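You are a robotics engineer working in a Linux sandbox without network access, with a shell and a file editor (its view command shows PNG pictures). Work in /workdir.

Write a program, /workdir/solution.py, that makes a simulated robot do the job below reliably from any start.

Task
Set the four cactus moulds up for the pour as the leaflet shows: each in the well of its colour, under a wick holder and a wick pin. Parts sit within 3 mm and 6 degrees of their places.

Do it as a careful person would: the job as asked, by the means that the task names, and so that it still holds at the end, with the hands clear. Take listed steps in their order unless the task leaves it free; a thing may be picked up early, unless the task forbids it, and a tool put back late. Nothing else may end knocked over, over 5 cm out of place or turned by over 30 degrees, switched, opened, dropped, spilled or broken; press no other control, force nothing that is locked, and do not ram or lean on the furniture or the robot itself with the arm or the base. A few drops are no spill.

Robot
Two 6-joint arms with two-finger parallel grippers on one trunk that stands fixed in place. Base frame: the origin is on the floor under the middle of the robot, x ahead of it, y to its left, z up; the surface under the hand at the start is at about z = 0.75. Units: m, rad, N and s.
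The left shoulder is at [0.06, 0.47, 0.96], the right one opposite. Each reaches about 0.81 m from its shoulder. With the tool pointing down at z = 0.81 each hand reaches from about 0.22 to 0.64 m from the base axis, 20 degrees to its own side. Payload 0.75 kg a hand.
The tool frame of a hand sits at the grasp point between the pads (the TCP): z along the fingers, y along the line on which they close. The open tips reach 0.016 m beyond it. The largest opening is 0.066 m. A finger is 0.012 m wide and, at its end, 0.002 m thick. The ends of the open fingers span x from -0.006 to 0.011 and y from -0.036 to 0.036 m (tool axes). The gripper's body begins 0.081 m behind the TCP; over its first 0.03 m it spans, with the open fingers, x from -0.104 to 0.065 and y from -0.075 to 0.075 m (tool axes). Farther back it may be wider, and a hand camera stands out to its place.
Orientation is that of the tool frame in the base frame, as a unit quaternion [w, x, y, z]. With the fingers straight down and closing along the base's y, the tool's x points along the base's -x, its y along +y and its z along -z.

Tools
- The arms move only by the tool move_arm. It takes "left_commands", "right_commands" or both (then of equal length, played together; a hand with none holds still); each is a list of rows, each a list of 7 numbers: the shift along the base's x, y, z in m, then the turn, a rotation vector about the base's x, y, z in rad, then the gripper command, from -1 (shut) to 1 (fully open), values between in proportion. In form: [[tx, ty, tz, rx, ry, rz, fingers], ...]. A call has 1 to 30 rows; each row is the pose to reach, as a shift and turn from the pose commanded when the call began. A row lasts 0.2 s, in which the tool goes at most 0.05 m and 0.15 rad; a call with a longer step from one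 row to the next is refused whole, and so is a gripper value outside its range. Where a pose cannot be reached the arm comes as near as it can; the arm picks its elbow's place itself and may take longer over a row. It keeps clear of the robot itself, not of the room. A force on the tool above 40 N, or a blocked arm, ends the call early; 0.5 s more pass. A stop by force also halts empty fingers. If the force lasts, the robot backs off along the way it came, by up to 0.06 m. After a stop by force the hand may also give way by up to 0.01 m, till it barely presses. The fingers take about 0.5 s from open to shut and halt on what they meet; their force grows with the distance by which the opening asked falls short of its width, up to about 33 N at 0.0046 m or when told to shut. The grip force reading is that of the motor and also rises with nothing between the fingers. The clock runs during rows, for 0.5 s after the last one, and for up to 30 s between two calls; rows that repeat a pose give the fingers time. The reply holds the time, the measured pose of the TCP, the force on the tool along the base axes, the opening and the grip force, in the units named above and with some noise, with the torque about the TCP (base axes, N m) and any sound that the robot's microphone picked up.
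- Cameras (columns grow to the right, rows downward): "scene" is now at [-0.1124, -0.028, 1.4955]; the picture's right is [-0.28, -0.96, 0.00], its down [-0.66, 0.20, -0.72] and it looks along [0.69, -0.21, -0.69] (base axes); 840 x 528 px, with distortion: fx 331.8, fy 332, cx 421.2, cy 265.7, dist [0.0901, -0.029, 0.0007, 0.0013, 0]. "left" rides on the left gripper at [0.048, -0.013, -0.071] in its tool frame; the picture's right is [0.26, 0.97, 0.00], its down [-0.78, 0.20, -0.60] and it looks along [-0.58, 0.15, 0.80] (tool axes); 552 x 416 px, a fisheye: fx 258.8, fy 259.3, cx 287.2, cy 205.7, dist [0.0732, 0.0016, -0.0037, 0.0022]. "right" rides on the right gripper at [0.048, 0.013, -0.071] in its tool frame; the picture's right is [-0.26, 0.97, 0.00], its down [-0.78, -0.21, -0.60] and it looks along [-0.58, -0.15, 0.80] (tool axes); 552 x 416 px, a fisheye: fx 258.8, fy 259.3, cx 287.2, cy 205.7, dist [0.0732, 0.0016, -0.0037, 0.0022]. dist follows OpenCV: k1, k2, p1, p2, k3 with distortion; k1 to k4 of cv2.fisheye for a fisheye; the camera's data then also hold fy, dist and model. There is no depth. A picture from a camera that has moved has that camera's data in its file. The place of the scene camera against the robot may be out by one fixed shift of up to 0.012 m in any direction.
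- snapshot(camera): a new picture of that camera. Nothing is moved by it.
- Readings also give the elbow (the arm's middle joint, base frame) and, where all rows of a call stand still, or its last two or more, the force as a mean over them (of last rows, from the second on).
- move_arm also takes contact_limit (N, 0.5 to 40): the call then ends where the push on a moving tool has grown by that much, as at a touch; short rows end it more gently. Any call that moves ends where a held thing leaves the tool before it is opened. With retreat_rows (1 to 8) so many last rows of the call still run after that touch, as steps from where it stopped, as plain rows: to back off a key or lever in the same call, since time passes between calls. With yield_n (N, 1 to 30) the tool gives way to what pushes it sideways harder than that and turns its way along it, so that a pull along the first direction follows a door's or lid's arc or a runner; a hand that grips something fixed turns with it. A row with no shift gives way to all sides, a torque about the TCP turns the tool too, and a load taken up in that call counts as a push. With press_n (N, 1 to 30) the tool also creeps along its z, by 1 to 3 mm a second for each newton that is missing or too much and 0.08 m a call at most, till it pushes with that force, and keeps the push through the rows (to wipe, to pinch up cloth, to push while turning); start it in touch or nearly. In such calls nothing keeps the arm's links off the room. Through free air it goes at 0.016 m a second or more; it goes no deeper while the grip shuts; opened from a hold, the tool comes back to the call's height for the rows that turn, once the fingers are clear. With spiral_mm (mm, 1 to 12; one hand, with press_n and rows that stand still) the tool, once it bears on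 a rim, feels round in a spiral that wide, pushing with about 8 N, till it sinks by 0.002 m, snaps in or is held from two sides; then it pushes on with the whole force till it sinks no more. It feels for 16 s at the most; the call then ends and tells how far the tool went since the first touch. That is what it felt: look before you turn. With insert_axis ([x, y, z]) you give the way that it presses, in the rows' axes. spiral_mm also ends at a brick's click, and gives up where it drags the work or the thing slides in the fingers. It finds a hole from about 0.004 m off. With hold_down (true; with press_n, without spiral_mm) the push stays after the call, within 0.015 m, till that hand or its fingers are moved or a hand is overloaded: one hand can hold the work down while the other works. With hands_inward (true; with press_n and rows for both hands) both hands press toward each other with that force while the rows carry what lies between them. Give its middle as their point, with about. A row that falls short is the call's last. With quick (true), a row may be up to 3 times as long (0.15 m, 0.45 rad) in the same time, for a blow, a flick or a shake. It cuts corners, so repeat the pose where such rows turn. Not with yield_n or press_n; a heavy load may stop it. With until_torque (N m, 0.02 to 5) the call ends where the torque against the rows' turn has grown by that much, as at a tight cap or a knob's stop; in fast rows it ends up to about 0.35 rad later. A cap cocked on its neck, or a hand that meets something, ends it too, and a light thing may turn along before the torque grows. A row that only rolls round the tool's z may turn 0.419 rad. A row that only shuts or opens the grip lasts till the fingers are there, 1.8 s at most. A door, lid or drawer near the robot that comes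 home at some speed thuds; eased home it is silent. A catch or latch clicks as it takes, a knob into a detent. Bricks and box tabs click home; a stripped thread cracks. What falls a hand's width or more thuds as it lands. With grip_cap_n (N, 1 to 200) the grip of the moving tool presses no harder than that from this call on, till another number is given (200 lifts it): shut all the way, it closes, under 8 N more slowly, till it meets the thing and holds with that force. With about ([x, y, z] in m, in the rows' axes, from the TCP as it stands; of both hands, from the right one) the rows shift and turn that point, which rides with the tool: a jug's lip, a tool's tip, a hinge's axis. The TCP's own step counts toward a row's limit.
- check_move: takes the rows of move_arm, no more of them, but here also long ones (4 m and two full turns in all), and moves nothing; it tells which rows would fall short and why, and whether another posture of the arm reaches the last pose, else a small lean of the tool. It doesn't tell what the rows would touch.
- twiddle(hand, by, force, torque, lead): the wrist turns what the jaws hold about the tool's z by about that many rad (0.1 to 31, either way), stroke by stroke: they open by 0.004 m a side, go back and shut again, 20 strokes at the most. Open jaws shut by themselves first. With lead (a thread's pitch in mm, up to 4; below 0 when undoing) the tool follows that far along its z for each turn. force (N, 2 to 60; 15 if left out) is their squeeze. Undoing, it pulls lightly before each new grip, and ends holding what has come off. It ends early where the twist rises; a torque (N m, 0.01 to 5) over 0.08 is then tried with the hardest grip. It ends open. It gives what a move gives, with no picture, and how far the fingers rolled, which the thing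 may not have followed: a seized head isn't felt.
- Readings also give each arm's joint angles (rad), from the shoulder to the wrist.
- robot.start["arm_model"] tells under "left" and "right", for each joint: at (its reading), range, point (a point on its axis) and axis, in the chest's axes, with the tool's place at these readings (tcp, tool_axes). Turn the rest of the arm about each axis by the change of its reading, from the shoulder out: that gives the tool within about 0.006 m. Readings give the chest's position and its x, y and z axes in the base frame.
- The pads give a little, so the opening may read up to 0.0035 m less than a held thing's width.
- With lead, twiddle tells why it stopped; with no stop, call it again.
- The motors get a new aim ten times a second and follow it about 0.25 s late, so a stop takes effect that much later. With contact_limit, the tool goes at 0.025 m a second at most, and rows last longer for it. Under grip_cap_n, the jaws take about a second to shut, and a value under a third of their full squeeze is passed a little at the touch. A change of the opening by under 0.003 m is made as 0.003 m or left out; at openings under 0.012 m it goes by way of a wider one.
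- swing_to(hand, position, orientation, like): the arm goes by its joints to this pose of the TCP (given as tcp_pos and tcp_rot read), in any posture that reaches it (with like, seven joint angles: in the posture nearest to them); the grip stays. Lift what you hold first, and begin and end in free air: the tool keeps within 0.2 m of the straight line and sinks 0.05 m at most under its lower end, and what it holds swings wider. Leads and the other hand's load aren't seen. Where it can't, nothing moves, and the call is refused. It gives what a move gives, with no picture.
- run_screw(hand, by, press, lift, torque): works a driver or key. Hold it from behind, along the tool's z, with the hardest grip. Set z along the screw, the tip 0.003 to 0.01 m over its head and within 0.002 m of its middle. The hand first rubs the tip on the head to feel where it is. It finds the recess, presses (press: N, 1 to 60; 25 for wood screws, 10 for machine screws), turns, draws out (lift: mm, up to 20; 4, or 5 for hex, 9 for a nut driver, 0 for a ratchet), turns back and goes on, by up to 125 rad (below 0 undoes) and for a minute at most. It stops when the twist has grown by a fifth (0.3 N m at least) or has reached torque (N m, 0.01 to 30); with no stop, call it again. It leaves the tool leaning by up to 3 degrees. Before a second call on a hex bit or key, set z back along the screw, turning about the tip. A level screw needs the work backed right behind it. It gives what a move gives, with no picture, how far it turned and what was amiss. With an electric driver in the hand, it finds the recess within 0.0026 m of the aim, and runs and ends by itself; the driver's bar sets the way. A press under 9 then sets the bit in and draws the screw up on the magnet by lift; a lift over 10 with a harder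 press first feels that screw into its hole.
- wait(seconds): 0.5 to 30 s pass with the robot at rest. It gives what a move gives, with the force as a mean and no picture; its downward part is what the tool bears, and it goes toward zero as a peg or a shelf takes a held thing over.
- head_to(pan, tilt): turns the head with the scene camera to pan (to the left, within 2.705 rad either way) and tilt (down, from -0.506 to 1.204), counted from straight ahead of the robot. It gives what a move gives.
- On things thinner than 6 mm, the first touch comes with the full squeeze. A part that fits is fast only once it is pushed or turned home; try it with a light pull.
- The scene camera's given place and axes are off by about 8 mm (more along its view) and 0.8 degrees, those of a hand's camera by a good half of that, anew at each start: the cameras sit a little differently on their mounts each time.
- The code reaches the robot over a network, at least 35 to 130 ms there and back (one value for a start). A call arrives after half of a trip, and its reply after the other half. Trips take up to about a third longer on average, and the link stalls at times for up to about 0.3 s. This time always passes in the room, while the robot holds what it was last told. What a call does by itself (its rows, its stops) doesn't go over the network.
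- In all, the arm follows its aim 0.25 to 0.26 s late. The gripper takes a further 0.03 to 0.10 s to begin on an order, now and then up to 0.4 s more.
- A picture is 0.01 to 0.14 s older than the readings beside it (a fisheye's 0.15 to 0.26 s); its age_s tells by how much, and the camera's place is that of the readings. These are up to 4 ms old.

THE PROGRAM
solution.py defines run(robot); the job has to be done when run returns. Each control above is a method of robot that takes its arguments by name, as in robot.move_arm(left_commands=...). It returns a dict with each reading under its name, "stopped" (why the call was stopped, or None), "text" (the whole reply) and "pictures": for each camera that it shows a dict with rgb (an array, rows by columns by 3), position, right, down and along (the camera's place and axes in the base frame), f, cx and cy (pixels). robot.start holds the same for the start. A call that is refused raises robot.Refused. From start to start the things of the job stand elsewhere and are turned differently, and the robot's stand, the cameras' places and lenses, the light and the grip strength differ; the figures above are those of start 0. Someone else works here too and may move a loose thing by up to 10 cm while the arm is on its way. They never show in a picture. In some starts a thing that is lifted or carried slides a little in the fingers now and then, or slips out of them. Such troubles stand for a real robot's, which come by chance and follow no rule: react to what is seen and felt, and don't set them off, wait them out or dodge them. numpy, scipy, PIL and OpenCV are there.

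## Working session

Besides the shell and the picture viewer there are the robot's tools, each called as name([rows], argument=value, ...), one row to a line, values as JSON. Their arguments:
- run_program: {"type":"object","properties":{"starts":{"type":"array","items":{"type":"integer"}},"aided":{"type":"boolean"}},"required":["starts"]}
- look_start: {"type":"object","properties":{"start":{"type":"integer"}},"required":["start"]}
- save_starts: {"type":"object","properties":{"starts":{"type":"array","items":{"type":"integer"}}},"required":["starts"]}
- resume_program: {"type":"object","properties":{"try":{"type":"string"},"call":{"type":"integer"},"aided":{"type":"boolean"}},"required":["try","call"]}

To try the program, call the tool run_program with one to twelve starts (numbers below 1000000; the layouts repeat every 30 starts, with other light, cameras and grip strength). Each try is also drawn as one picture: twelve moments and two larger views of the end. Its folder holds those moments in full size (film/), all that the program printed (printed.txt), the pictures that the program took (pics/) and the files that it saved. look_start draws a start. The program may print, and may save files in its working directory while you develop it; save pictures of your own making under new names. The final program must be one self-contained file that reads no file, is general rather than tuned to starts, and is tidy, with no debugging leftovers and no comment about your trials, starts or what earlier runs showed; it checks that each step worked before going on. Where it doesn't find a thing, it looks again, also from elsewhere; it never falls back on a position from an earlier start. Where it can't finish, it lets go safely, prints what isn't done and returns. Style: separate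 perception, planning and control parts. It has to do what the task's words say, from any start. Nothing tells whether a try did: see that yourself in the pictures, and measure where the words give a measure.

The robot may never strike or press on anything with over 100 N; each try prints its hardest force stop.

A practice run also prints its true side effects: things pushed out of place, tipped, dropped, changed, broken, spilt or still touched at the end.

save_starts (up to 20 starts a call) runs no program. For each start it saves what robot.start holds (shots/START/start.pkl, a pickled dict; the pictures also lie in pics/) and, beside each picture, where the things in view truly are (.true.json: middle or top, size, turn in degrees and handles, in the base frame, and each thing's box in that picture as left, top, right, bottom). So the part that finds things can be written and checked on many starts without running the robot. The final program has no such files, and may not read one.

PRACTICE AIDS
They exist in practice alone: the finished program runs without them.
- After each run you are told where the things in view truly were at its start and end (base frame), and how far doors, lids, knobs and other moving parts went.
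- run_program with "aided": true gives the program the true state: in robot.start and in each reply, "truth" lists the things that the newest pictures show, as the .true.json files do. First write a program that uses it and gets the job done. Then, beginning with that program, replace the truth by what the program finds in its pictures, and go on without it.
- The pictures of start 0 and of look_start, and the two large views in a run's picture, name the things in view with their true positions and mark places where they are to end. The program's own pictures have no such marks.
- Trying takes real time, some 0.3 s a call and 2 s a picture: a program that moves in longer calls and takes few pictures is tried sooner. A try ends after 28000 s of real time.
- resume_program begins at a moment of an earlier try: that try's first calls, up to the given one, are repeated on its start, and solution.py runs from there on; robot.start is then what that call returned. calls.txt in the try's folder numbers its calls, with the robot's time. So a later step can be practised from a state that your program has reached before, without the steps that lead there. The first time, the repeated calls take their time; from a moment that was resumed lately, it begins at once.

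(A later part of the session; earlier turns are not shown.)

```bash
cd /workdir; cat src/30_locating*
```

```text
class Relief:
    """The height of everything on and round the board, on a grid."""
    CELL, CORNER, SIZE = 2 * MM, np.array([-0.1, -0.95]), (520, 950)

    def __init__(self, pieces):
        grid = np.full(self.SIZE, TABLE, np.float32)
        for corners in sorted(pieces, key=lambda corners: corners[:, 2].max()):
            cells = np.round((corners[:, 1::-1] - self.CORNER[::-1]) / self.CELL * 16).astype(np.int32)
            cv2.fillConvexPoly(grid, cv2.convexHull(cells), float(corners[:, 2].max()), shift=4)
        self.grids = {0: grid}

    def height(self, points, margin=0.0):
        """The greatest height within margin of each point."""
        cells = round(margin / self.CELL)
        if cells not in self.grids:
            disc = cv2.getStructuringElement(cv2.MORPH_ELLIPSE, (2 * cells + 1,) * 2)
            self.grids[cells] = cv2.dilate(self.grids[0], disc)
        index = np.clip(((points[..., :2] - self.CORNER) / self.CELL + 0.5).astype(np.int32), 0, np.array(self.SIZE) - 1)
        return self.grids[cells][index[..., 0], index[..., 1]]

    def depth(self, poses, points, margin):
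        """How far each pose has to rise for these points, given in its frame, to come clear."""
        placed = np.float32(points) @ np.float32(poses[:, :3, :3]).transpose(0, 2, 1) + np.float32(poses[:, None, :3, 3])
        return (self.height(placed, margin) - placed[..., 2]).max(1)


def pieces_of(bodies):
    return [transform(body.at, piece) for body in bodies for piece in body.shape.pieces]


def flat_grid(frame, half, pitch):
    """Points on a rectangle in the xy plane of a frame."""
    x, y = np.meshgrid(*(np.arange(-h, h + 1e-9, pitch) for h in half))
    return transform(frame, np.stack([x.ravel(), y.ravel(), 0 * x.ravel()], 1))


def rests(shape):
    """The ways in which a shape can come to rest on level ground, the usual one first, each as a list of poses turned about z.

    Each pose has the shape's middle over the origin and its support at z = 0.
    """
    def poses(rotation, count=1, whole=2 * np.pi):
        T = pose(rotation, -rotation @ shape.middle * [1, 1, 0])
        T = shifted(T, -Z * transform(T, shape.points)[:, 2].min())
        return [spin(whole * k / count) @ T for k in range(count)]

    if isinstance(shape, Holder):
        return [poses(np.eye(3), 36, np.pi)]
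    if isinstance(shape, Pin):
        return [poses(turn(Y * np.pi / 2), 24)]
    return [poses(np.eye(3)), poses(turn(Y * np.pi / 2), 12), poses(turn(Y * np.pi))]


def colour_miss(logs, shape):
    """How far these log colours are from the shape's own; brightness counts less than hue."""
    step = logs - log_colour(shape.colour)
    return np.linalg.norm(step - 0.6 * step.mean(-1, keepdims=True), axis=-1)


def outline_support(sight, shape, rest, places, tile):
    """How well (0 to 1) the picture shows the shape, in this rest, at each place."""
    plain = np.eye(3) - 0.5 / 3
    expected = np.array([colour_step(shape.colour, ground) for ground in GROUNDS if ground != shape.colour]) @ plain
    support = np.zeros(len(places))
    tiles = np.unique(np.round(places / tile), axis=0, return_inverse=True)[1].ravel()
    for k in range(tiles.max() + 1):
        here = places[tiles == k]
        rim = outline(transform(rest, shape.points), sight.camera[:3, 3] - here.mean(0), 24, 0)
        probes = rim.point + np.array([-1, 1])[:, None, None] * shape.probe * rim.outward
        logs, shown = log_pixels(sight, here[:, None, None] + probes)
        inner, outer = np.moveaxis(logs, 1, 0)
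        miss = np.linalg.norm(((outer - inner) @ plain)[:, :, None] - expected, axis=3) / np.linalg.norm(expected, axis=1)
        alike = np.clip(2 - colour_miss(inner, shape) / 0.35, 0, 1)
        support[tiles == k] = np.mean(np.maximum(1 - miss.min(2), 0) * alike * shown.all(1), 1)
    return support


def head_support(sight, middles):
    """How well (0 to 1) the picture shows a pin's head at each of these points: a small black spot, maybe with a gleam."""
    rays = unit(middles - sight.camera[:3, 3])
    across = unit(np.cross(rays, X))
    ring = spokes(12)[:, :2] @ np.stack([across, np.cross(rays, across)], 1)
    logs, shown = log_pixels(sight, middles[:, None] + np.array([3, 5.8, 11.5])[:, None, None, None] * MM * ring)
    black = np.clip(2 - colour_miss(logs[:2], Pin) / 0.3, 0, 1)
    brightness = logs.max(3)
    rise = np.clip((brightness[2] - brightness[:2]) / 0.6, 0, 1)
    return np.mean((black * rise).max(0) * shown.all(0), 1)


def shaft_support(sight, middle, axes, others):
    """How much of a pin's shaft, a thin line, the picture shows for each axis through its head, less what it fails to show."""
    across = np.cross(axes, unit(middle - sight.camera[:3, 3]))
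    lengths = np.arange(11, 50, 4) * MM
    stations = middle - axes[:, None] * lengths[:, None]
    logs, shown = log_pixels(sight, stations[:, :, None] + unit(across)[:, None, None] * np.linspace(-3.6, 3.6, 9)[:, None] * MM)
    profile = logs.mean(3)
    ridge = np.abs(profile - np.linspace(profile[..., 0], profile[..., -1], 9, axis=2)).max(2)
    ridge -= np.abs(profile[..., 0] - profile[..., -1]) / 2
    counts = shown.all(2) & ~covered(sight, stations, others) & (np.linalg.norm(across, axis=1)[:, None] * lengths > 10 * MM)
    return np.sum(counts * (np.clip(ridge / 0.2, 0, 1) - 0.4), 1)


def lacks_colour(sight, body, others):
    """Whether the picture shows the place of a body, but not its colour."""
    shape = body.shape
    rim = outline(transform(body.at, shape.points), sight.camera[:3, 3], 24, 0)
    points = rim.point - shape.probe * rim.outward
    logs, shown = log_pixels(sight, points)
    shown &= ~covered(sight, points, others)
    if isinstance(shape, Pin):
        return shown.any() and head_support(sight, transform(body.at, [shape.middle]))[0] < 0.4 * shown.mean()
    return shown.sum() > 3 and np.median(colour_miss(logs[shown], shape)) > 0.75


def likeliest(sight, shape, places, share):
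    """The indices of that share of these places whose pixels have most nearly the shape's colour."""
    logs, shown = log_pixels(sight, places)
    shown = np.flatnonzero(shown)
    return shown[np.argsort(colour_miss(logs[shown], shape))[:max(1, int(share * len(shown)))]]


def best_apart(scores, points, count, apart):
    """The indices of the best scores, no two with their points close together."""
    order, kept = np.argsort(np.negative(scores)), []
    while len(order) and len(kept) < count:
        kept.append(order[0])
        order = order[np.linalg.norm(points[order] - points[order[0]], axis=1) > apart]
    return kept


def rough_rests(sight, shape, way, places, relief):
    """The few poses, of one way of resting, at which the picture looks most like the shape."""
    scores, poses = [], []
    for rest in way:
        feet = transform(rest, shape.points)
        here = places.copy()
        here[:, 2] = relief.height(places[:, None] + feet[feet[:, 2] < 1.5 * MM]).max(1)
        support = outline_support(sight, shape, rest, here, 0.4 * abs(sight.camera[2, 3] - TABLE))
        for k in np.argsort(-support)[:40]:
            if support[k] > 0.25:
                scores.append(support[k])
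                poses.append(shifted(rest, here[k]))
    return [poses[k] for k in best_apart(scores, np.array([transform(at, shape.middle) for at in poses]), 6, 15 * MM)]


def rough_pins(sights, spot, others):
    """Likely poses of a pin whose head shows near this spot in the first picture: lying level, or leaning on something."""
    ray = unit(spot - sights[0].camera[:3, 3])
    middles = spot + filled(box_corners((0, 0), 4 * MM, 4 * MM, -60 * MM, 30 * MM), (9, 9, 61)) @ towards(ray).T
    support = sum(head_support(sight, middles) for sight in sights) * (middles[:, 2] > TABLE)
    middle = middles[support >= 0.96 * support.max()].mean(0)
    height, angle = np.linspace(-1, 1, 2500), np.arange(2500) * np.pi * (3 - np.sqrt(5))
    axes = np.stack([np.sqrt(1 - height ** 2) * np.cos(angle), np.sqrt(1 - height ** 2) * np.sin(angle), height], 1)
    shafts, relief = middle - axes[:, None] * np.linspace(12 * MM, Pin.middle[2], 11)[:, None], Relief(pieces_of(others))
    axes = axes[np.any(shafts[..., 2] < relief.height(shafts, 2 * MM) + 2 * MM, 1) & (shafts[:, -1, 2] > min(BOARD, middle[2] - 7 * MM) - 2 * MM)]
    if middle[2] < relief.height(middle, 4 * MM) + Pin.WIDTH:
        axes = np.vstack([spokes(180), axes])
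    support = sum(shaft_support(sight, middle, axes, others) for sight in sights) + 0.5 * axes[:, 2] + 1.5 * (axes[:, 2] == 0)
    return [pose(towards(axes[k]), middle - Pin.middle[2] * axes[k]) for k in best_apart(support, axes, 10, 16 * DEG)]


def rough_stands(sight, shape):
    """The few poses at which a picture from the head looks most like the stand, each the right way round by its rings."""
    def ring_miss(at):
        rings = np.array([np.mean(shape.RING) * spokes(24) + [0, y, shape.TOP] for y in shape.WELL_Y.values()])
        steps = log_pixels(sight, transform(at, rings))[0] - np.array([[log_colour(colour + " ring")] for colour in shape.WELL_Y])
        return steps.std(2).mean()

    places = flat_grid(pose(None, (0.45, 0, BOARD)), (0.25, 0.5), 14 * MM)
    places = places[likeliest(sight, shape, places + Z * shape.TOP, 0.25)]
    angles = np.arange(-90, 90, 5) * DEG
    support = np.array([outline_support(sight, shape, spin(angle), places, 1.0) for angle in angles])
    roughs = [shifted(spin(angles[support[:, k].argmax()]), places[k]) for k in best_apart(support.max(0), places, 6, 30 * MM)]
    fits = [locate_body(sight.view, sight.camera, Body(shape, rough, spread([1, 1, 3], [14, 14, 8]))) for rough in roughs]
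    best = best_apart([one.matched for one in fits], np.array([one.at[:3, 3] for one in fits]), 3, 20 * MM)
    return [min(fits[k].at, fits[k].at @ spin(np.pi), key=ring_miss) for k in best]


def levelled(at, height):
    return shifted(spin(heading(at[:3, 0])), [*at[:2, 3], height])


def level_doubt(at, turns, shifts):
    """A covariance of the pose at, from standard deviations along the base's axes."""
    return reframed(spread(turns, shifts), pose(at[:3, :3].T))


Seat = namedtuple("Seat", "kind colour")
SEATS = ([Seat(Mould, colour) for colour in COLOURS]
         + [Seat(kind, colour) for kind in (Holder, Pin) for colour in COLOURS[::-1]])      # in the leaflet's order


def below(seat):
    """The seats at the same well that have to be filled first."""
    return [other for other in SEATS[:SEATS.index(seat)] if other.colour == seat.colour]


def misfit(shape, at, goal):
    """How far a part at this pose is from the goal pose: sideways at its worst hole or tip, upward, and in tilt."""
    points = np.array([[x, 0, 0] for x, _ in getattr(shape, "HOLES", [(0, 0)])], float)
    offsets = min((transform(at, points * sign) - transform(goal, points) for sign in (1, -1)), key=np.linalg.norm)
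    return np.linalg.norm(offsets[:, :2], axis=1).max(), offsets[:, 2].mean(), angle_between(at[:3, 2], goal[:3, 2])


class Scene:
    """Where the board, the stand and the twelve parts are believed to be.

    A held part has no pose.  A lost one keeps the pose at which it was last seen, if any.
    """
    FLAT = spread([1e-3, 1e-3, 1], [8, 8, 1e-3])        # the doubt of something that stands flat, before it is fitted

    def __init__(self):
        self.board, self.stand = Body(Board(), None), Body(Stand(), None)
        self.parts = [Body(Mould(colour), None) for colour in COLOURS] + [Body(kind(), None) for kind in (Holder, Pin) for _ in COLOURS]
        self.lost = list(self.parts)
        self.seated, self.on_stand = {}, {}             # the part in each filled seat, and its pose on the stand

    def placed(self, but=None, ghosts=False):
        return [body for body in [self.board, self.stand] + self.parts
                if body.at is not None and body is not but and (ghosts or body not in self.lost)]

    def suited(self, seat):
        """The parts that could fill this seat and are in no other."""
        return [part for part in self.parts if isinstance(part.shape, seat.kind) and part not in self.seated.values()
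                and (seat.kind is not Mould or part.shape.colour == seat.colour)]

    def seat_pose(self, seat):
        well = self.stand.at @ pose(None, Y * Stand.WELL_Y[seat.colour])
        if seat.kind is Mould:
            return shifted(well, Z * Stand.WELL_FLOOR)
        if seat.kind is Holder:
            return shifted(well, Z * Stand.POST_TOP)
        holder = self.seated.get(Seat(Holder, seat.colour))
        hole = shifted(well, Z * Stand.POST_TOP) if holder is None else holder.at
        return pose(well[:3, :3], hole[:3, 3] + Z * (Holder.HEIGHT - Pin.SHAFT))

    def accept(self, part):
        """Counts a part as seated if it sits in a free seat of its own; tells whether it does."""
        for seat in SEATS:
            if seat not in self.seated and part in self.suited(seat):
                sideways, upward, tilt = misfit(part.shape, part.at, self.seat_pose(seat))
                if sideways < 2.5 * MM and abs(upward) < 2.2 * MM and tilt < 4.5 * DEG:
                    self.seated[seat], self.on_stand[seat] = part, inverse(self.stand.at) @ part.at
        return part in self.seated.values()

    def follow_stand(self):
        """Seated parts go where the stand goes."""
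        for seat, part in self.seated.items():
            part.at = self.stand.at @ self.on_stand[seat]
            part.doubt = reframed(self.stand.doubt, inverse(self.on_stand[seat])) + spread(0.3, 0.3)

    def jostle(self):
        """Allows for a touch that may have shifted the stand."""
        self.stand.doubt = self.stand.doubt + spread([0, 0, 0.4], [1.2, 1.2, 0])
        self.follow_stand()

    def unseat(self, part):
        self.seated = {seat: other for seat, other in self.seated.items() if other is not part}

    def lose(self, part):
        self.unseat(part)
        if part not in self.lost:
            self.lost.append(part)

    def find_stand(self, view, camera, doubt):
        """Finds the stand and the board in a picture from the head; gives that camera's pose, or None."""
        def board_as_it_was(stand):
            return self.board

        def board_under(stand):
            return Body(self.board.shape, levelled(stand, BOARD) @ pose(None, np.negative(Board.STAND)), self.FLAT)

        def board_near(stand):
            anywhere = Body(self.board.shape, board_under(stand).at, spread([0.5, 0.5, 8], [45, 45, 5]))
            return Body(self.board.shape, levelled(locate_body(view, camera, anywhere).at, BOARD), self.FLAT)

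        stands = rough_stands(Sight(view, camera), self.stand.shape)
        for board in [board_as_it_was] * (self.board.at is not None) + [board_under, board_near]:
            fits = [self.fit_kit(view, camera, doubt, stand, board(stand)) for stand in stands]
            fits = [kit for kit in fits if min(share_matched([one]) for one in kit.bodies[:2]) > 0.45
                    and np.linalg.norm((kit.camera - camera)[:3, 3]) < 35 * MM]
            if fits:
                kit = max(fits, key=lambda kit: sum(one.matched for one in kit.bodies))
                self.put_kit(kit.bodies[0].at, kit.bodies[1].at)
                return kit.camera
        return None

    def fit_kit(self, view, camera, doubt, stand, board):
        """Fits the camera, a level stand near this pose with its seated parts, and this board."""
        def fitted(stand, board):
            seated = [Body(part.shape, stand @ self.on_stand[seat], self.FLAT) for seat, part in self.seated.items()]
            return locate_camera(view, camera, doubt, [Body(self.stand.shape, stand, self.FLAT), board] + seated)

        kit = fitted(levelled(stand, BOARD), board)
        if board.doubt is None or np.linalg.norm((kit.camera - camera)[:3, 3]) < 10 * MM:
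            return kit
        stand, under = (levelled(camera @ inverse(kit.camera) @ one.at, BOARD) for one in kit.bodies[:2])
        return fitted(stand, Body(board.shape, under, self.FLAT))

    def put_kit(self, stand, board):
        """Gives the stand and the board these poses; the parts go along with them."""
        for part in self.parts:
            if part.at is not None:
                part.at = board @ inverse(self.board.at) @ part.at
        self.board.at, self.stand.at, self.stand.doubt = board, stand, spread([1e-3, 1e-3, 0.3], [1, 1, 1e-3])
        self.follow_stand()

    def behind_twin(self, sight, kind, points):
        """Which points lie, in this picture, on a known part of this kind."""
        eye = sight.camera[:3, 3]
        return hidden(2 * points - eye, eye, [body for body in self.placed() if isinstance(body.shape, kind)])

    def open_places(self, sight, shape, relief):
        """Places on and beside the board, in plain view, at which the picture has about the shape's colour."""
        places = flat_grid(self.board.at, np.array(Board.HALF) + [0.02, 0.15], shape.probe)
        places[:, 2] = relief.height(places, 6 * MM)
        places = places[~covered(sight, places + Z * shape.WIDTH / 2, self.placed())]
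        return places[likeliest(sight, shape, places + Z * shape.WIDTH / 2, 0.15)]

    def black_spots(self, sight):
        """Points at which the picture may show the head of a lost pin, likeliest first."""
        eye = sight.camera[:3, 3]
        middles = self.open_places(sight, Pin, Relief(pieces_of(self.placed()))) + Z * Pin.WIDTH / 2
        support = head_support(sight, middles)
        best = best_apart(support, unit(middles - eye) * abs(eye[2] - BOARD), 8, 11 * MM)
        return [middles[k] for k in best if support[k] > 0.5 and not self.behind_twin(sight, Pin, middles[[k]])[0]][:3]

    def guesses(self, shape, sights):
        """Lists of bodies that a lost part may be fitted from, a list for each way of resting, the usual ones first.

        Several pictures can tell how it leans; a single one is trusted only with level rests.
        """
        holes = [transform(self.board.at, hole) - Z * Pin.SHAFT for hole in Board.BLOCK_HOLES] * isinstance(shape, Pin)
        seats = [self.seat_pose(seat) for seat in SEATS if isinstance(shape, seat.kind) and seat not in self.seated
                 and (seat.kind is not Pin or Seat(Holder, seat.colour) in self.seated)]
        usual = [Body(shape, pose(None, hole), spread([1, 1, 0.1], [2, 2, 0.3])) for hole in holes]
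        usual += [Body(shape, at, spread([5, 5, 4], [2, 2, 4]) if len(sights) > 1 else spread([1, 1, 2], 1.5)) for at in seats]
        if isinstance(shape, Pin):
            yield usual
            for spot in self.black_spots(sights[0])[:2] if len(sights) > 1 else []:
                yield [Body(shape, rough, reframed(level_doubt(rough, 5 if abs(rough[2, 2]) > 0.01 else [1.5, 1.5, 3], 1.5), pose(None, shape.middle)))
                       for rough in rough_pins(sights, spot, self.placed())]
            return
        relief = Relief(pieces_of(self.placed()))
        places = self.open_places(sights[0], shape, relief)
        places = places[~self.behind_twin(sights[0], type(shape), places + Z * shape.WIDTH / 2)]
        turns, shifts = ([9, 9, 9], [4, 4, 5]) if len(sights) > 1 else ([3, 3, 8], [4, 4, 1])
        for way in rests(shape) if len(places) else []:
            yield usual + [Body(shape, rough, level_doubt(rough, turns, shifts)) for rough in rough_rests(sights[0], shape, way, places, relief)]
            usual = []

    def sightings(self, part, sights):
        """Fits of a lost part that these pictures bear out, likeliest first."""
        shape, known, found = part.shape, self.placed(), []
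        for unusual, guesses in enumerate(self.guesses(shape, sights)):
            for guess in guesses:
                result = locate_in_all(sights, guess, known)
                if (result.matched >= max(0.5 * result.sought, 16 * len(sights))
                        and not all(self.behind_twin(sight, type(shape), transform(result.at, [shape.middle]))[0] for sight in sights)
                        and not any(lacks_colour(sight, Body(shape, result.at), known) for sight in sights)):
                    found.append(((result.score + 0.3 * result.matched) * (0.7 if unusual else 1), result))
            found.sort(key=lambda entry: -entry[0])
            if found and share_matched([found[0][1]]) > 0.75:
                break
        return [result for _, result in found]

    def hints(self, part, sight):
        """Points at which a lost part is worth a close look, by this picture."""
        if isinstance(part.shape, Pin):
            return self.black_spots(sight)
        return [transform(result.at, part.shape.middle) for result in self.sightings(part, [sight])[:3]]

    def find(self, part, sights):
        """Gives a lost part its pose if these pictures show it; tells whether they do."""
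        for result in self.sightings(part, sights)[:1]:
            part.at, part.doubt = result.at, result.doubt + level_doubt(result.at, [0.1, 0.1, 1], [2, 2, 0.1])
            self.lost.remove(part)
            self.settle(part, sights[-1])
        return part not in self.lost

    def settle(self, part, sight):
        """Where a part seems to stand or lie level on what is under it, and the picture allows it, takes it that it does."""
        shape, known, axis = part.shape, self.placed(part), part.at[:3, 2]
        aim = max(Z, -Z, unit(axis * [1, 1, 0]), key=axis.dot)
        R = turn(np.cross(axis, aim)) @ part.at[:3, :3]
        level = pose(R, transform(part.at, shape.middle) - R @ shape.middle)
        points = transform(level, shape.points)
        feet = points[points[:, 2] < points[:, 2].min() + 0.2 * MM]
        rise = Relief(pieces_of(known)).height(feet).max() - feet[:, 2].min()
        if abs(rise) < 5 * MM and angle_between(axis, aim) < 8 * DEG:
            view, camera, others = sight.view, sight.camera, blockers_in(sight, known)
            resting = Body(shape, shifted(level, Z * rise), level_doubt(level, [0.1, 0.1, 3], [3, 3, 0.1]))
            free, held = fit(view, camera, None, [part], others, None, (1.5,)).bodies[0], fit(view, camera, None, [resting], others).bodies[0]
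            if held.matched > 0.85 * free.matched:
                part.at, part.doubt = held.at, held.doubt + level_doubt(level, [0, 0, 1], [2, 2, 0])
```

```bash
cd /workdir; cat src/35_eyes* src/40_kin* src/45_plan*
```

```text
class Calibration:
    """Takes an arm's readings to the true poses of its tool and camera.

    A Kalman filter learns from every picture an offset of each joint, a shift of the whole arm,
    and a small slack of the tool that holds only near the present posture.
    """
    OFFSETS, SHIFT, SLACK = np.array([20, 25, 30, 55, 40, 55]) * 1e-3, np.array([15, 15, 6]) * MM, spread(0.25, 0.9)

    def __init__(self, kinematics, mount):
        self.kinematics, self.mount = kinematics, mount
        self.state = np.zeros(15)
        self.doubt = block_diag(np.diag(self.OFFSETS ** 2), np.diag(self.SHIFT ** 2), self.SLACK)

    def model(self, joints):
        """The tool's true pose, and how it changes with the state."""
        T, jacobian = self.kinematics.forward(joints + self.state[:6])
        slope = np.hstack([jacobian, np.vstack([np.zeros((3, 3)), T[:3, :3].T]), np.eye(6)])
        return nudged(shifted(T, self.state[6:9]), self.state[9:]), slope

    def tool(self, joints):
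        return self.model(joints)[0]

    def tool_doubt(self, joints):
        slope = self.model(joints)[1]
        return slope @ self.doubt @ slope.T

    def camera(self, joints):
        return self.tool(joints) @ self.mount, reframed(self.tool_doubt(joints), inverse(self.mount))

    def nominal(self, tools):
        return pose(None, -self.state[6:9]) @ tools @ inverse(nudged(np.eye(4), self.state[9:]))

    def postures(self, tools):
        joints, stretch = self.kinematics.postures(self.nominal(tools))
        return joints - self.state[:6], stretch

    def joints(self, tool, near):
        """The readings at which the tool truly has this pose, or None."""
        joints = self.kinematics.solve(self.nominal(tool), near + self.state[:6])
        return None if joints is None else joints - self.state[:6]

    def moved(self, change):
        keep = np.r_[np.ones(9), np.full(6, np.exp(-np.linalg.norm(change) / 0.5))]
        self.state *= keep
        self.doubt *= np.outer(keep, keep)
        self.loosen((1 - keep[-1] ** 2) * self.SLACK + spread(0.03, 0.12))

    def loosen(self, doubt):
        self.doubt[9:, 9:] += doubt

    def learn(self, joints, camera, doubt):
        """Takes in the camera's pose and covariance after a fit that had this filter as its prior."""
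        for _ in range(3):
            tool, slope = self.model(joints)
            gain = self.doubt @ slope.T @ np.linalg.inv(slope @ self.doubt @ slope.T)
            self.state += gain @ change_between(tool, camera @ inverse(self.mount))
        self.doubt -= gain @ (slope @ self.doubt @ slope.T - reframed(doubt, self.mount)) @ gain.T
        self.loosen(spread(0.05, 0.15))


class Eyes:
    """Takes pictures, and keeps the scene, the arms' calibrations and the held part's pose true to them."""

    def __init__(self, robot, scene):
        self.robot, self.scene = robot, scene
        self.head = None            # the head camera's true pose, once it has found the stand

    def picture(self, camera):
        return View(self.robot.snapshot(camera=camera)["pictures"][camera])

    def survey(self):
        """A look from the head, which finds the stand anew if it has moved; None if the stand doesn't show."""
        scene, view = self.scene, self.picture("scene")
        if self.head is None:
            self.head = camera = scene.find_stand(view, view.read, HEAD_DOUBT)
        else:
            kit = fit(view, self.head, STILL_DOUBT, scene.placed())
            moved = min(share_matched([one]) for one in kit.bodies[:2]) < 0.45
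            camera = scene.find_stand(view, self.head, STILL_DOUBT) if moved else kit.camera
        if camera is None:
            return None
        bodies = scene.placed()
        for body, one in zip(bodies[2:], fit(view, camera, None, bodies).bodies[2:]):
            if one.sought >= 20 and one.matched < 0.3 * one.sought and body not in scene.seated.values():
                scene.lose(body)
        return Sight(view, camera)

    def find_mount(self, arm, view):
        """Finds how the camera sits on the hand, from where the fingers show.  Tells whether it could."""
        result = locate_camera(view, arm.calibration.mount, spread(0.35, 4), [Body(Fingers(arm.width), np.eye(4))])
        if share_matched(result.bodies) < 0.6:
            return False
        arm.calibration.mount = result.camera
        return True

    def look(self, arm, view=None):
        """A look with a hand's camera; None if the picture doesn't show where that camera is."""
        view = view or self.picture(arm.side)
        calibration, bodies = arm.calibration, self.scene.placed()
        fingers = Body(Fingers(arm.width), inverse(calibration.mount))
        riders = [fingers] + carried([arm.load] if arm.load else [], fingers.at)
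        camera, doubt = calibration.camera(arm.joints)
        result = fit(view, camera, doubt, bodies, riders)
        if share_matched(result.bodies) < 0.68 and sum(one.sought for one in result.bodies) > 30:
            extra = spread(0.7, 3)
            wide = locate_camera(view, camera, doubt + extra, bodies, riders)
            if (share_matched(wide.bodies) > share_matched(result.bodies) + 0.05
                    and share_matched(wide.bodies[:2]) > share_matched(result.bodies[:2]) - 0.15):
                calibration.loosen(reframed(extra, calibration.mount))
                result = fit(view, camera, doubt + extra, bodies, riders, {"camera": wide.camera}, (2.5, 1.5, 1.5))
        if (share_matched(result.bodies) < 0.45 and share_matched(result.bodies[:2]) < 0.7
                and sum(one.sought for one in result.bodies) > 30):
            return None
        calibration.learn(arm.joints, result.camera, result.doubt)
        shares, absent = {}, []
        for body, one in zip(bodies, result.bodies):
            if one.sought >= 12:
                shares[body] = one.matched / one.sought
                if body.doubt is not None and shares[body] > 0.5:
                    body.at, body.doubt = one.at, one.doubt + level_doubt(one.at, [0.01, 0.01, 0.2], [0.3, 0.3, 0.01])
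                elif one.sought >= (30 if isinstance(body.shape, Pin) else 60) and shares[body] < 0.2:
                    absent.append(body)
        self.scene.follow_stand()
        if arm.load:
            shares[arm.load] = self.follow_load(arm, view, result.camera, fingers)
        return Sight(view, result.camera, riders, shares, absent)

    def follow_load(self, arm, view, camera, fingers):
        """Measures how the held part sits between the fingers, and gives the share of its edges that matched.

        It counts as having slid only where that fits the picture clearly better.
        """
        load, mount = arm.load, arm.calibration.mount
        shape, seen = load.shape, load.bias @ load.at
        blockers = [fingers] + carried(self.scene.placed(), inverse(camera))
        pinch = inverse(load.at) @ pose(None, Fingers.TIP - Z * 5 * MM)
        steady = load.doubt + reframed(spread([0.1, 0.3, 0.1], [0.15, 0.05, 0.15]), pinch)
        result = fit(view, mount, None, [Body(shape, seen, steady)], blockers, None, (3, 2, 1.5, 1.5)).bodies[0]
        loose = steady + reframed(spread([0.1, 10, 0.1], [4, 0.05, 4]), pinch)
        if isinstance(shape, Mould):
            loose += spread([1, 1, 6], [0.5, 0.5, 0])
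        elif isinstance(shape, Holder):
            loose += spread([4, 0, 0.3], [0, 0.3, 0])
        slid = locate_body(view, mount, Body(shape, seen, loose), blockers)
        if isinstance(shape, Pin) and slid.score > result.score + 2:
            slid = locate_swung(view, mount, Body(shape, slid.at), pose(inverse(slid.at)[:3, :3], shape.middle), blockers)
        if slid.score > result.score + 2 + 0.04 * result.sought:
            result = slid
        if share_matched([result]) > 0.45:
            load.at, load.doubt = inverse(load.bias) @ result.at, result.doubt
        return share_matched([result])

    def gauge_load(self, arm, resting):
        """Learns the bias of the last look at a held part that still has the height and tilt of this resting pose.

        One picture tells a part's distance and tilt less exactly than its support does.
        """
        load, tool = arm.load, arm.tool
        seen, eye = tool @ load.at, transform(tool, arm.calibration.mount[:3, 3])
        ray = transform(seen, load.shape.middle) - eye
        middle = eye + ray * (transform(resting, load.shape.middle) - eye)[2] / ray[2]
        R = turn(np.cross(seen[:3, 2], resting[:3, 2])) @ seen[:3, :3]
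        if np.linalg.norm(middle - eye - ray) < 4 * MM and angle_between(seen[:3, 2], resting[:3, 2]) < 3 * DEG:
            at = inverse(tool) @ pose(R, middle - R @ load.shape.middle)
            load.at, load.bias = at, load.at @ inverse(at)


# ============================================================================ planning

class Kinematics:
    """One arm's chain of six joints, from the robot's own model of it."""
    USED = [0, 1, 3, 4, 5, 6]           # the third of the seven joint readings is a dummy

    def __init__(self, model, chest):
        self.home, self.limits = np.array(model["at"])[self.USED], np.array(model["range"])[self.USED]
        self.points = transform(chest, np.array(model["point"])[self.USED])
        self.axes = unit(np.array(model["axis"])[self.USED]) @ chest[:3, :3].T
        self.tool = chest @ pose(Rotation.from_matrix(np.array(model["tool_axes"]).T).as_matrix(), model["tcp"])
        self.shoulder, elbow, wrist = self.points[[1, 2, 4]]
        self.upper, self.fore = np.linalg.norm(elbow - self.shoulder), np.linalg.norm(wrist - elbow)
        self.wrist = transform(inverse(self.tool), wrist)
        forearm = unit(wrist - elbow)
        self.signs = np.sign([self.axes[0] @ Z, 1, 1, self.axes[3] @ forearm, 1, self.axes[5] @ self.tool[:3, 2]])
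        self.zero = self.home - self.signs * self.angles(self.tool[None])[0][0]

    def forward(self, joints):
        """The tool's pose, and how it changes with each joint."""
        T, points, axes = np.eye(4), np.empty((6, 3)), np.empty((6, 3))
        for k in range(6):
            points[k], axes[k] = T[:3, :3] @ self.points[k] + T[:3, 3], T[:3, :3] @ self.axes[k]
            R = turn(self.axes[k] * (joints[k] - self.home[k]))
            T = T @ pose(R, self.points[k] - R @ self.points[k])
        T = T @ self.tool
        return T, np.vstack([(axes @ T[:3, :3]).T, (np.cross(axes, T[:3, 3] - points) @ T[:3, :3]).T])

    def solve(self, target, near):
        """The joints near these that give the target pose, or None."""
        joints = np.array(near, float)
        for _ in range(40):
            T, jacobian = self.forward(joints)
            error = change_between(T, target)
            if np.abs(error).max() < 2e-6:
                return joints
            step = np.linalg.solve(jacobian.T @ jacobian + 1e-7 * np.eye(6), jacobian.T @ error)
            joints += step * min(1, 0.3 / np.abs(step).max())
        return None

    def angles(self, tools):
        """The angles of an ideal arm, elbow up, for many tool poses, and the distance from shoulder to wrist."""
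        way = tools[:, :3, :3] @ self.wrist + tools[:, :3, 3] - self.shoulder
        reach = np.linalg.norm(way, axis=1)
        cosine = (reach ** 2 - self.upper ** 2 - self.fore ** 2) / (2 * self.upper * self.fore)
        bend = np.arccos(np.clip(cosine, -1, 1))
        waist = np.arctan2(way[:, 1], way[:, 0])
        pitch = -np.arcsin(way[:, 2] / reach) - np.arctan2(self.fore * np.sin(bend), self.upper + self.fore * np.cos(bend))
        forearm = Rotation.from_euler("ZY", np.stack([waist, pitch + bend], 1)).as_matrix()
        hand = forearm.transpose(0, 2, 1) @ tools[:, :3, :3] @ np.array([Z, Y, -X]).T
        wrist = [np.arctan2(hand[:, 1, 0], -hand[:, 2, 0]), np.arccos(np.clip(hand[:, 0, 0], -1, 1)),
                 np.arctan2(hand[:, 0, 1], hand[:, 0, 2])]
        return np.stack([waist, pitch, bend] + wrist, 1), reach

    def postures(self, tools):
        """Rough joints for many tool poses, and the share of the arm's length that each needs."""
        angles, reach = self.angles(tools)
        return self.zero + self.signs * angles, reach / (self.upper + self.fore)

    def levers(self, joints):
        """How far the upper arm, the forearm and the hand each stand out sideways, as a share of their length."""
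        _, pitch, bend, roll, nod, _ = (joints - self.zero) * self.signs
        return np.array([np.cos(pitch), np.cos(pitch + bend),
                         np.cos(pitch + bend) * np.cos(nod) - np.sin(pitch + bend) * np.sin(nod) * np.cos(roll)])


DOWN = np.diag([-1.0, 1.0, -1.0])
HAND = np.vstack([filled(box_corners((-19.5 * MM, 0), 84.5 * MM, 75 * MM, -81 * MM, -81 * MM), (15, 13, 1)),
                  filled(box_corners((-19.5 * MM, 0), 84.5 * MM, 75 * MM, -171 * MM, -81 * MM), (2, 13, 7)),
                  filled(box_corners((48 * MM, 0), 12 * MM, 25 * MM, -85 * MM, -68 * MM), (2, 5, 2))])
TRUNK = [box_corners((0, 0), 0.19, 0.62, TABLE, 0.835)] + [box_corners((0.06, y), 0.11, 0.11, TABLE, 1.0) for y in (-0.47, 0.47)]
CLUTTER = [box_corners((0.42, 0), 0.275, 0.9, 0, 0.1), box_corners((0.55, 0), 0.2, 0.9, 0, 0.5)]    # behind the board

# pinch: height of the grasp on the part; along: how far from its middle the grasp may be; sinks: how far the fingertips
# may pass it; grip: force in newtons; entry: height over its seat at which it first meets it; gap: height over its seat
# at which it is let go; play: how well it has to be lined up, before it enters and just after; detour: cost of
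# putting it down for another grasp
Handling = namedtuple("Handling", "pinch along sinks grip entry gap play detour")
HANDLING = {Mould: Handling(30 * MM, (0,), (9 * MM,), 12, 14.4 * MM, 0.7 * MM, (1.2 * MM, 1.2 * MM), 1.5),
            Holder: Handling(2.5 * MM, (0, 12 * MM), (5.3 * MM, 2.2 * MM), 20, 11 * MM, 2 * MM, (0.9 * MM, 3 * MM), 3),
            Pin: Handling(52 * MM, (0,), (5.5 * MM,), 15, 44 * MM, 2 * MM, (1.2 * MM, 3 * MM), 3)}
APPROACH_ROOM, RELEASE_ROOM = 15 * MM, 7 * MM       # how much wider than the part the fingers open
CARRY_HEIGHT = TABLE + 0.1                          # of a part's foot, at the most
TURN_COST = 1.5                                     # of putting a part down turned about its axis


def room(scene, but=None):
    """The relief of all that a hand has to keep clear of."""
    return Relief(pieces_of(scene.placed(but, ghosts=True)) + TRUNK + [transform(scene.board.at, piece) for piece in CLUTTER])


def lift_needed(relief, tools, width, margin=0.0, load=None):
    """How far each tool pose has to rise for the hand, and what it holds, to be clear by margin."""
    depths = [relief.depth(tools, Fingers(width).skin(), 2 * MM + margin), relief.depth(tools, HAND, 8 * MM + margin) + 5 * MM]
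    if load:
        depths.append(relief.depth(tools, np.vstack(pieces_of([load])), 2 * MM + margin))
    return np.max(depths, 0) + margin


def strain(arm, tools, relief, width, rise):
    """How awkward each tool pose is for this arm; infinite where it is not clear, or out of reach even when risen."""
    joints, stretch = arm.calibration.postures(tools)
    risen = arm.calibration.postures(pose(None, Z * rise) @ tools)[1]
    limits = arm.calibration.kinematics.limits
    possible = np.all((joints > limits[:, 0] + 0.15) & (joints < limits[:, 1] - 0.15), 1) & (np.maximum(stretch, risen) < 0.982)
    possible &= (joints[:, 2] < 2.7) & (np.abs(joints[:, 3]) < 1.7) & (joints[:, 4] > 0.3) & (tools[:, 2, 2] < -0.5)
    if possible.any():
        possible[possible] = lift_needed(relief, tools[possible], width) < 0.5 * MM
    lean = np.arctan2(-tools[:, 2, 0], -tools[:, 2, 2])
    cost = ((lean - 8 * DEG) / (25 * DEG)) ** 2 + (joints[:, 3] / 1.2) ** 2 + (joints[:, 5] / 4) ** 2
    cost += (np.maximum(stretch - 0.88, 0) / 0.08) ** 2 + (np.maximum(0.7 - joints[:, 4], 0) / 0.4) ** 2
    return np.where(possible, cost, np.inf)


def upright(at):
    return at[2, 2] > np.cos(25 * DEG)


def turns(shape, at, closing=Y):
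    """Turns about its own axis that a part at this pose may as well be thought to have.

    Those of a lying part bring this direction in it, on which the fingers close, to the level.
    """
    if abs(at[2, 2]) > 0.7 or isinstance(shape, Holder):
        return np.array([spin(2 * np.pi * k / shape.SYMMETRY) for k in range(shape.SYMMETRY)])
    level = heading(at[2]) + np.pi / 2 - heading(closing)
    return np.array([spin(level), spin(level + np.pi)])


def holds(shape, fallen):
    """Tool poses in the part's frame, and a cost for each.  The tool leans about the line on which it closes."""
    handling, poses, costs = HANDLING[type(shape)], [], []
    leans = np.arange(-180, 180, 7.5) if fallen else np.array([0, 8, 16, 22, 27, 31, 35, 40])
    for lean, along, sink in product(leans * DEG, handling.along, handling.sinks):
        R, depth = turn(-Y * lean) @ DOWN, sink
        if isinstance(shape, Holder):
            depth = (sink - Fingers.TIP_HALF_WIDTH * abs(np.sin(lean))) / np.cos(lean)
        elif isinstance(shape, Pin):
            depth = sink - 2.5 * MM * abs(np.sin(2 * lean))
        if depth > -1 * MM and (abs(lean) < 41 * DEG or not isinstance(shape, Holder)):
            poses.append(pose(R, Z * handling.pinch - X * along - R @ (Fingers.TIP - Z * depth)))
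            costs.append(0.7 * handling.sinks.index(sink) + 0.7 * handling.along.index(along))
    return np.array(poses), np.array(costs)


def free_places(scene, shape, relief, ways):
    """Poses on the board, well clear of other things, at which a part can be put down for a while."""
    spots = flat_grid(scene.board.at, np.array(Board.HALF) - 50 * MM, 32 * MM)
    places = np.array([shifted(rest, spot) for way in ways for rest in way[::max(1, len(way) // 8)] for spot in spots])
    points = np.vstack(shape.pieces)
    clear = relief.depth(places, points, 22 * MM) < 1 * MM
    inside = np.abs(transform(inverse(scene.board.at), points @ places[:, :3, :3].transpose(0, 2, 1) + places[:, None, :3, 3]))
    return places[clear & np.all(inside[..., :2] < np.array(Board.HALF) - 15 * MM, (1, 2))]


# grasp: the tool's pose in the part's frame; stop: where to put the part down for another grasp, or None
Leg = namedtuple("Leg", "arm grasp stop")


def plan_leg(scene, arms, part, goal):
    """The first leg of the easiest way to bring a part to the goal pose, or None."""
    shape, relief, fallen = part.shape, room(scene, part), not upright(part.at)
    handling, (grasps, grasp_costs) = HANDLING[type(shape)], holds(shape, fallen)
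    wide, narrow = min(shape.WIDTH + APPROACH_ROOM, Fingers.WIDEST), shape.WIDTH + RELEASE_ROOM

    def rated(at, width):
        """The strain of each arm, turn and hold for a part at this pose."""
        options = turns(shape, at)
        tools = (at @ options[:, None] @ grasps).reshape(-1, 4, 4)
        costs = [strain(arm, tools, relief, width, CARRY_HEIGHT - at[2, 3]) for arm in arms]
        return np.reshape(costs, (len(arms), len(options), -1)) + grasp_costs

    first = rated(part.at, wide)
    stops, setting = [None], [rated(shifted(goal, Z * handling.gap), narrow)]
    taking, detours = [np.full_like(setting[0], np.inf)], [0]
    if (first.min(1) + setting[0].min(1)).min() > 3 + handling.detour:
        ways = rests(shape)[:2 if fallen else not isinstance(shape, Pin)]
        for stop in free_places(scene, shape, relief, ways) if ways else []:
            stops.append(stop)
            taking.append(rated(stop, wide))
            setting.append(rated(shifted(stop, Z * 4 * MM), wide) if isinstance(shape, Holder) else taking[-1])
            detours.append(handling.detour + sum(np.linalg.norm(stop[:3, 3] - end[:3, 3]) for end in (part.at, goal)))
    take, put = (np.array([costs.min(1) for costs in table]) for table in (taking, setting))
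    between = np.array([(costs + put).min((1, 2)) for costs in take]) + detours
    onward = np.r_[0, between[1:, 0]]
    onward = np.minimum(onward, (between + onward).min(1))
    total = (first.min(1) + put).min((1, 2)) + detours + onward
    if not np.isfinite(total.min()):
        return None
    last = setting[total.argmin()]
    turned = last.min(1, keepdims=True) + TURN_COST
    costs = first + (np.minimum(last, turned) if last.shape == first.shape else turned)
    arm, option, hold = np.unravel_index(costs.argmin(), costs.shape)
    return Leg(arms[arm], turns(shape, part.at)[option] @ grasps[hold], stops[total.argmin()])


def plan_placing(scene, arm, places, entry):
    """The place, the turn of the held part there and the gap to let it go at that suit the hold the arm has; or None."""
    shape, relief = arm.load.shape, room(scene)
    highest = min(entry - 3.5 * MM, 10 * MM) if entry else 14 * MM
    options = [(at, option, gap) for at in places for option in turns(shape, at, arm.load.at[1])
               for gap in np.arange(HANDLING[type(shape)].gap, highest, 1.5 * MM)]
    if not options:
        return None
    tools = np.array([shifted(at @ option, Z * (gap + 0.5 * MM)) for at, option, gap in options]) @ inverse(arm.load.at)
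    costs = strain(arm, tools, relief, shape.WIDTH + RELEASE_ROOM, CARRY_HEIGHT - places[0][2, 3])
    costs += [TURN_COST * (option[0, 0] < 0.999) + gap / MM for _, option, gap in options]
    return options[costs.argmin()] if np.isfinite(costs).any() else None


def plan_view(scene, arm, point, distance, unlike=()):
    """A tool pose from which the hand's camera sees this point well, but not as from these other places; and its strain."""
    mount = arm.calibration.mount[:3, 3]
    aim = mount + distance * unit(np.array([-0.25, 0, 1]))
    rotations = [turn(Z * angle * DEG) @ turn(-Y * lean * DEG) @ DOWN for angle in range(-90, 91, 15) for lean in range(-24, 50, 8)]
    tools = np.array([pose(R, point - R @ aim) for R in rotations])
    costs = strain(arm, pose(None, -Z * 0.04) @ tools, room(scene), Fingers.WIDEST, 0.09)
    eyes = tools[:, :3, :3] @ mount + tools[:, :3, 3]
    if not hidden(point[None], point + Z, scene.placed())[0]:
        costs += 5 * hidden(eyes, point, scene.placed())
    for other in unlike:
        costs += (np.maximum(32 * DEG - np.arccos(np.clip(unit(eyes - point) @ unit(other - point), -1, 1)), 0) / (6 * DEG)) ** 2
    return tools[costs.argmin()], costs.min()


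def within_reach(arm, tool):
    """This tool pose, drawn level towards the shoulder as far as the arm needs."""
    kinematics = arm.calibration.kinematics
    inward = unit((kinematics.shoulder - transform(tool, kinematics.wrist)) * [1, 1, 0])
    tools = np.array([shifted(tool, inward * way) for way in np.arange(0, 0.1, 2 * MM)])
    return tools[np.argmax(arm.calibration.postures(tools)[1] < 0.985)]


def clearance(scene, arm, joints):
    """The margin to keep on the way to this posture; wider while the arm is little known or something is lost."""
    return 14 * MM + 1.5 * np.sqrt(np.linalg.eigvalsh(arm.calibration.tool_doubt(joints)[3:, 3:])[-1]) + 30 * MM * bool(scene.lost)


def plan_rise(scene, arm, least):
    """The pose straight above the tool at which it is clear of everything, and at least so much higher."""
    lift = lift_needed(room(scene), arm.tool[None], arm.width, clearance(scene, arm, arm.joints), arm.load)[0]
    return within_reach(arm, shifted(arm.tool, Z * max(lift, least)))


def plan_route(scene, arm, goal):
    """Three runs of tool poses to the goal: straight up, across over everything, and straight down."""
    calibration, start = arm.calibration, arm.tool
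    end = calibration.postures(goal[None])[0][0]
    shares = np.linspace(0, 1, 41)
    tools = np.array([pose(calibration.tool(arm.joints + share * (end - arm.joints))[:3, :3],
                           start[:3, 3] + share * (goal - start)[:3, 3]) for share in shares])
    lift = lift_needed(room(scene), tools, arm.width, clearance(scene, arm, end), arm.load)
    height = np.max(tools[:, 2, 3] + lift, where=lift > 0, initial=0)
    tools[:, 2, 3] = np.linspace(max(start[2, 3], height), max(goal[2, 3], height), len(tools))
    tools = [within_reach(arm, tool) for tool in tools]
    return tools[:1], tools, [within_reach(arm, goal)]
```

```bash
cd /workdir; cat src/50_control*
```

```text
# ============================================================================= control

class Mishap(Exception):
    """A step didn't go as it should."""


class Load(Body):
    """A held part, at its pose in the tool frame.  bias takes that pose to the one at which it fits a picture best."""

    def __init__(self, part, at, width):
        shape = part.shape
        if isinstance(shape, Mould):
            shape = shape.squeezed(at[1, :3], width + 1 * MM)
        elif isinstance(shape, Pin):
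            shape = Pin(held=True)
        super().__init__(shape, at, spread(0.7, 0.7) if isinstance(shape, Pin) else spread([1.5, 1.5, 4], 1.5))
        self.part, self.origin, self.bias, self.tries = part, part.at, np.eye(4), 0


class Softness:
    """How far an arm's joints come to rest from their commands.

    Each joint sags under the arm's weight and stops short by its friction, against the way it last went.
    A Kalman filter corrects both from where each free move ends.
    """
    SAG = np.array([[0, 0, 0], [21, 9, 1], [0, 7, 2], [0, 0, 0], [0, 0, 6], [0, 0, 0]]) * 1e-3     # per lever
    FRICTION, FRICTION_PER_SAG = np.array([2.7, 4, 4, 3, 3, 3.5]) * 1e-3, 0.45
    DOUBT = np.array([1, 4, 3, 2, 2, 1, 0.7, 2, 2, 1, 1.5, 1.5]) * 1e-3
    SCATTER = spread(0.2, 0.6)

    def __init__(self, kinematics):
        self.kinematics = kinematics
        self.way = np.zeros(6)
        self.correction, self.doubt = np.zeros(12), np.diag(self.DOUBT ** 2)

    def moved(self, change):
        self.way += (np.sign(change) - self.way) * (1 - np.exp(-np.abs(change) / 3e-3))
        self.doubt += np.diag(self.DOUBT ** 2) * np.linalg.norm(change[:3]) * np.repeat([0.5, 0.2], 6)

    def command(self, joints):
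        """The command that brings the arm to rest at these joints."""
        sag = self.SAG @ self.kinematics.levers(joints)
        friction = self.FRICTION + self.FRICTION_PER_SAG * np.abs(sag) + self.correction[6:]
        return joints - sag - self.correction[:6] + friction * self.way

    def learn(self, asked, reached):
        slope = np.hstack([np.eye(6), -np.diag(self.way)])
        to_joints = np.linalg.pinv(self.kinematics.forward(reached)[1], 1e-3)
        noise = to_joints @ self.SCATTER @ to_joints.T + np.diag((0.7e-3 + self.FRICTION * (1 - self.way ** 2)) ** 2)
        self.doubt += np.diag(self.DOUBT ** 2) * 0.01
        gain = self.doubt @ slope.T @ np.linalg.inv(slope @ self.doubt @ slope.T + noise)
        self.correction += gain @ np.clip(reached - asked, -0.03, 0.03)
        self.doubt -= gain @ slope @ self.doubt


class Arm:
    """Drives one soft arm so that its tool truly comes to the pose asked."""
    ROW = {False: (25 * MM, 0.08), True: (4 * MM, 0.03)}    # the longest row of a brisk and of a gentle move

    def __init__(self, robot, side):
        self.robot, self.side = robot, side
        start = robot.start
        self.kinematics = Kinematics(start["arm_model"][side], pose(np.array(start["chest axes"]).T, start["chest position"]))
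        self.aim = self.read_pose(start)
        self.calibration = Calibration(self.kinematics, inverse(self.aim) @ View(start["pictures"][side]).read)
        self.softness = Softness(self.kinematics)
        self.joints, self.fingers, self.load = self.kinematics.home, 1.0, None
        self.take(start)

    @property
    def tool(self):
        return self.calibration.tool(self.joints)

    @property
    def dropped(self):
        return self.load is not None and self.width < 4 * MM

    def read_pose(self, reply):
        w, x, y, z = reply[self.side + "_tcp_rot"]
        return pose(Rotation.from_quat([x, y, z, w]).as_matrix(), reply[self.side + "_tcp_pos"])

    def take(self, reply):
        rough = np.array(reply[self.side + "_joint angles"])[Kinematics.USED]
        joints = self.kinematics.solve(self.read_pose(reply), rough)
        joints = rough if joints is None else joints
        self.calibration.moved(joints - self.joints)
        self.joints, self.width = joints, reply[self.side + "_gripper_width"]

    def send(self, aims, **options):
        """Plays commanded poses, a row each."""
        for first in range(0, len(aims), 30):
            some = aims[first:first + 30]
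            rows = [[*(T - self.aim)[:3, 3], *turn_vector(T[:3, :3] @ self.aim[:3, :3].T), self.fingers] for T in some]
            reply = self.robot.move_arm(**{self.side + "_commands": np.array(rows).tolist()}, **options)
            self.take(reply)
            self.aim = some[-1]
            if reply["stopped"]:
                self.aim = self.read_pose(reply)
                self.take(self.robot.wait(seconds=1.5))         # time for fingers that have lost their part to shut
                raise Mishap(f"the {self.side} arm stopped: {reply['stopped']}")
            if self.dropped:
                raise Mishap(f"the {self.side} hand has lost its part")

    def follow(self, tools, gently=False, free=True):
        """Takes the tool through these true poses.  free: it is not expected to touch anything."""
        tools = [self.tool] + list(tools)
        changes = np.array([change_between(A, B) for A, B in zip(tools, tools[1:])])
        step, angle = self.ROW[gently]
        lengths = np.maximum(np.linalg.norm(changes[:, 3:], axis=1) / step, np.linalg.norm(changes[:, :3], axis=1) / angle) + 1e-6
        ends = np.cumsum(lengths)
        count = int(1.25 * ends[-1]) + 2
        joints, aims = self.joints, []
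        for share in np.arange(1, count + 1) / count:
            done = ends[-1] * (share - 0.6 * np.sin(2 * np.pi * share) / (2 * np.pi))
            k = min(np.searchsorted(ends, done), len(ends) - 1)
            before, joints = joints, self.calibration.joints(nudged(tools[k], changes[k] * (1 + (done - ends[k]) / lengths[k])), joints)
            if joints is None:
                raise Mishap(f"a pose is out of the {self.side} arm's reach")
            self.softness.moved(joints - before)
            aims.append(self.kinematics.forward(self.softness.command(joints))[0])
        self.send(self.evened(aims) + aims[-1:] * 2, **({"contact_limit": 30} if gently else {}))
        if free:
            self.softness.learn(joints, self.joints)

    def evened(self, aims):
        """These commanded poses, with more put in where a step would be too long for a row."""
        rows = []
        for A, B in zip([self.aim] + aims, aims):
            change = change_between(A, B)
            count = int(max(np.linalg.norm(change[3:]) / 0.045, np.linalg.norm(change[:3]) / 0.135)) + 1
            rows += [nudged(A, change * (k + 1) / count) for k in range(count)]
        return rows

    def move(self, tool, gently=False, free=True):
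        self.follow([tool], gently, free)

    def open(self, width):
        self.fingers = float(np.clip(2 * width / Fingers.WIDEST - 1, -1, 1))
        self.send([self.aim] * 3)

    def shut(self, force):
        self.fingers = -1.0
        self.send([self.aim] * 6, grip_cap_n=force)

    def swing(self, aim):
        """Swings through free air to a pose as the robot reads it; this also makes the commanded pose known."""
        x, y, z, w = Rotation.from_matrix(aim[:3, :3]).as_quat()
        like = np.insert(self.kinematics.postures(aim[None])[0][0], 2, 0)
        reply = self.robot.swing_to(hand=self.side, position=aim[:3, 3].tolist(), orientation=[w, x, y, z], like=like.tolist())
        self.take(reply)
        self.aim = self.read_pose(reply) if reply["stopped"] else aim
```

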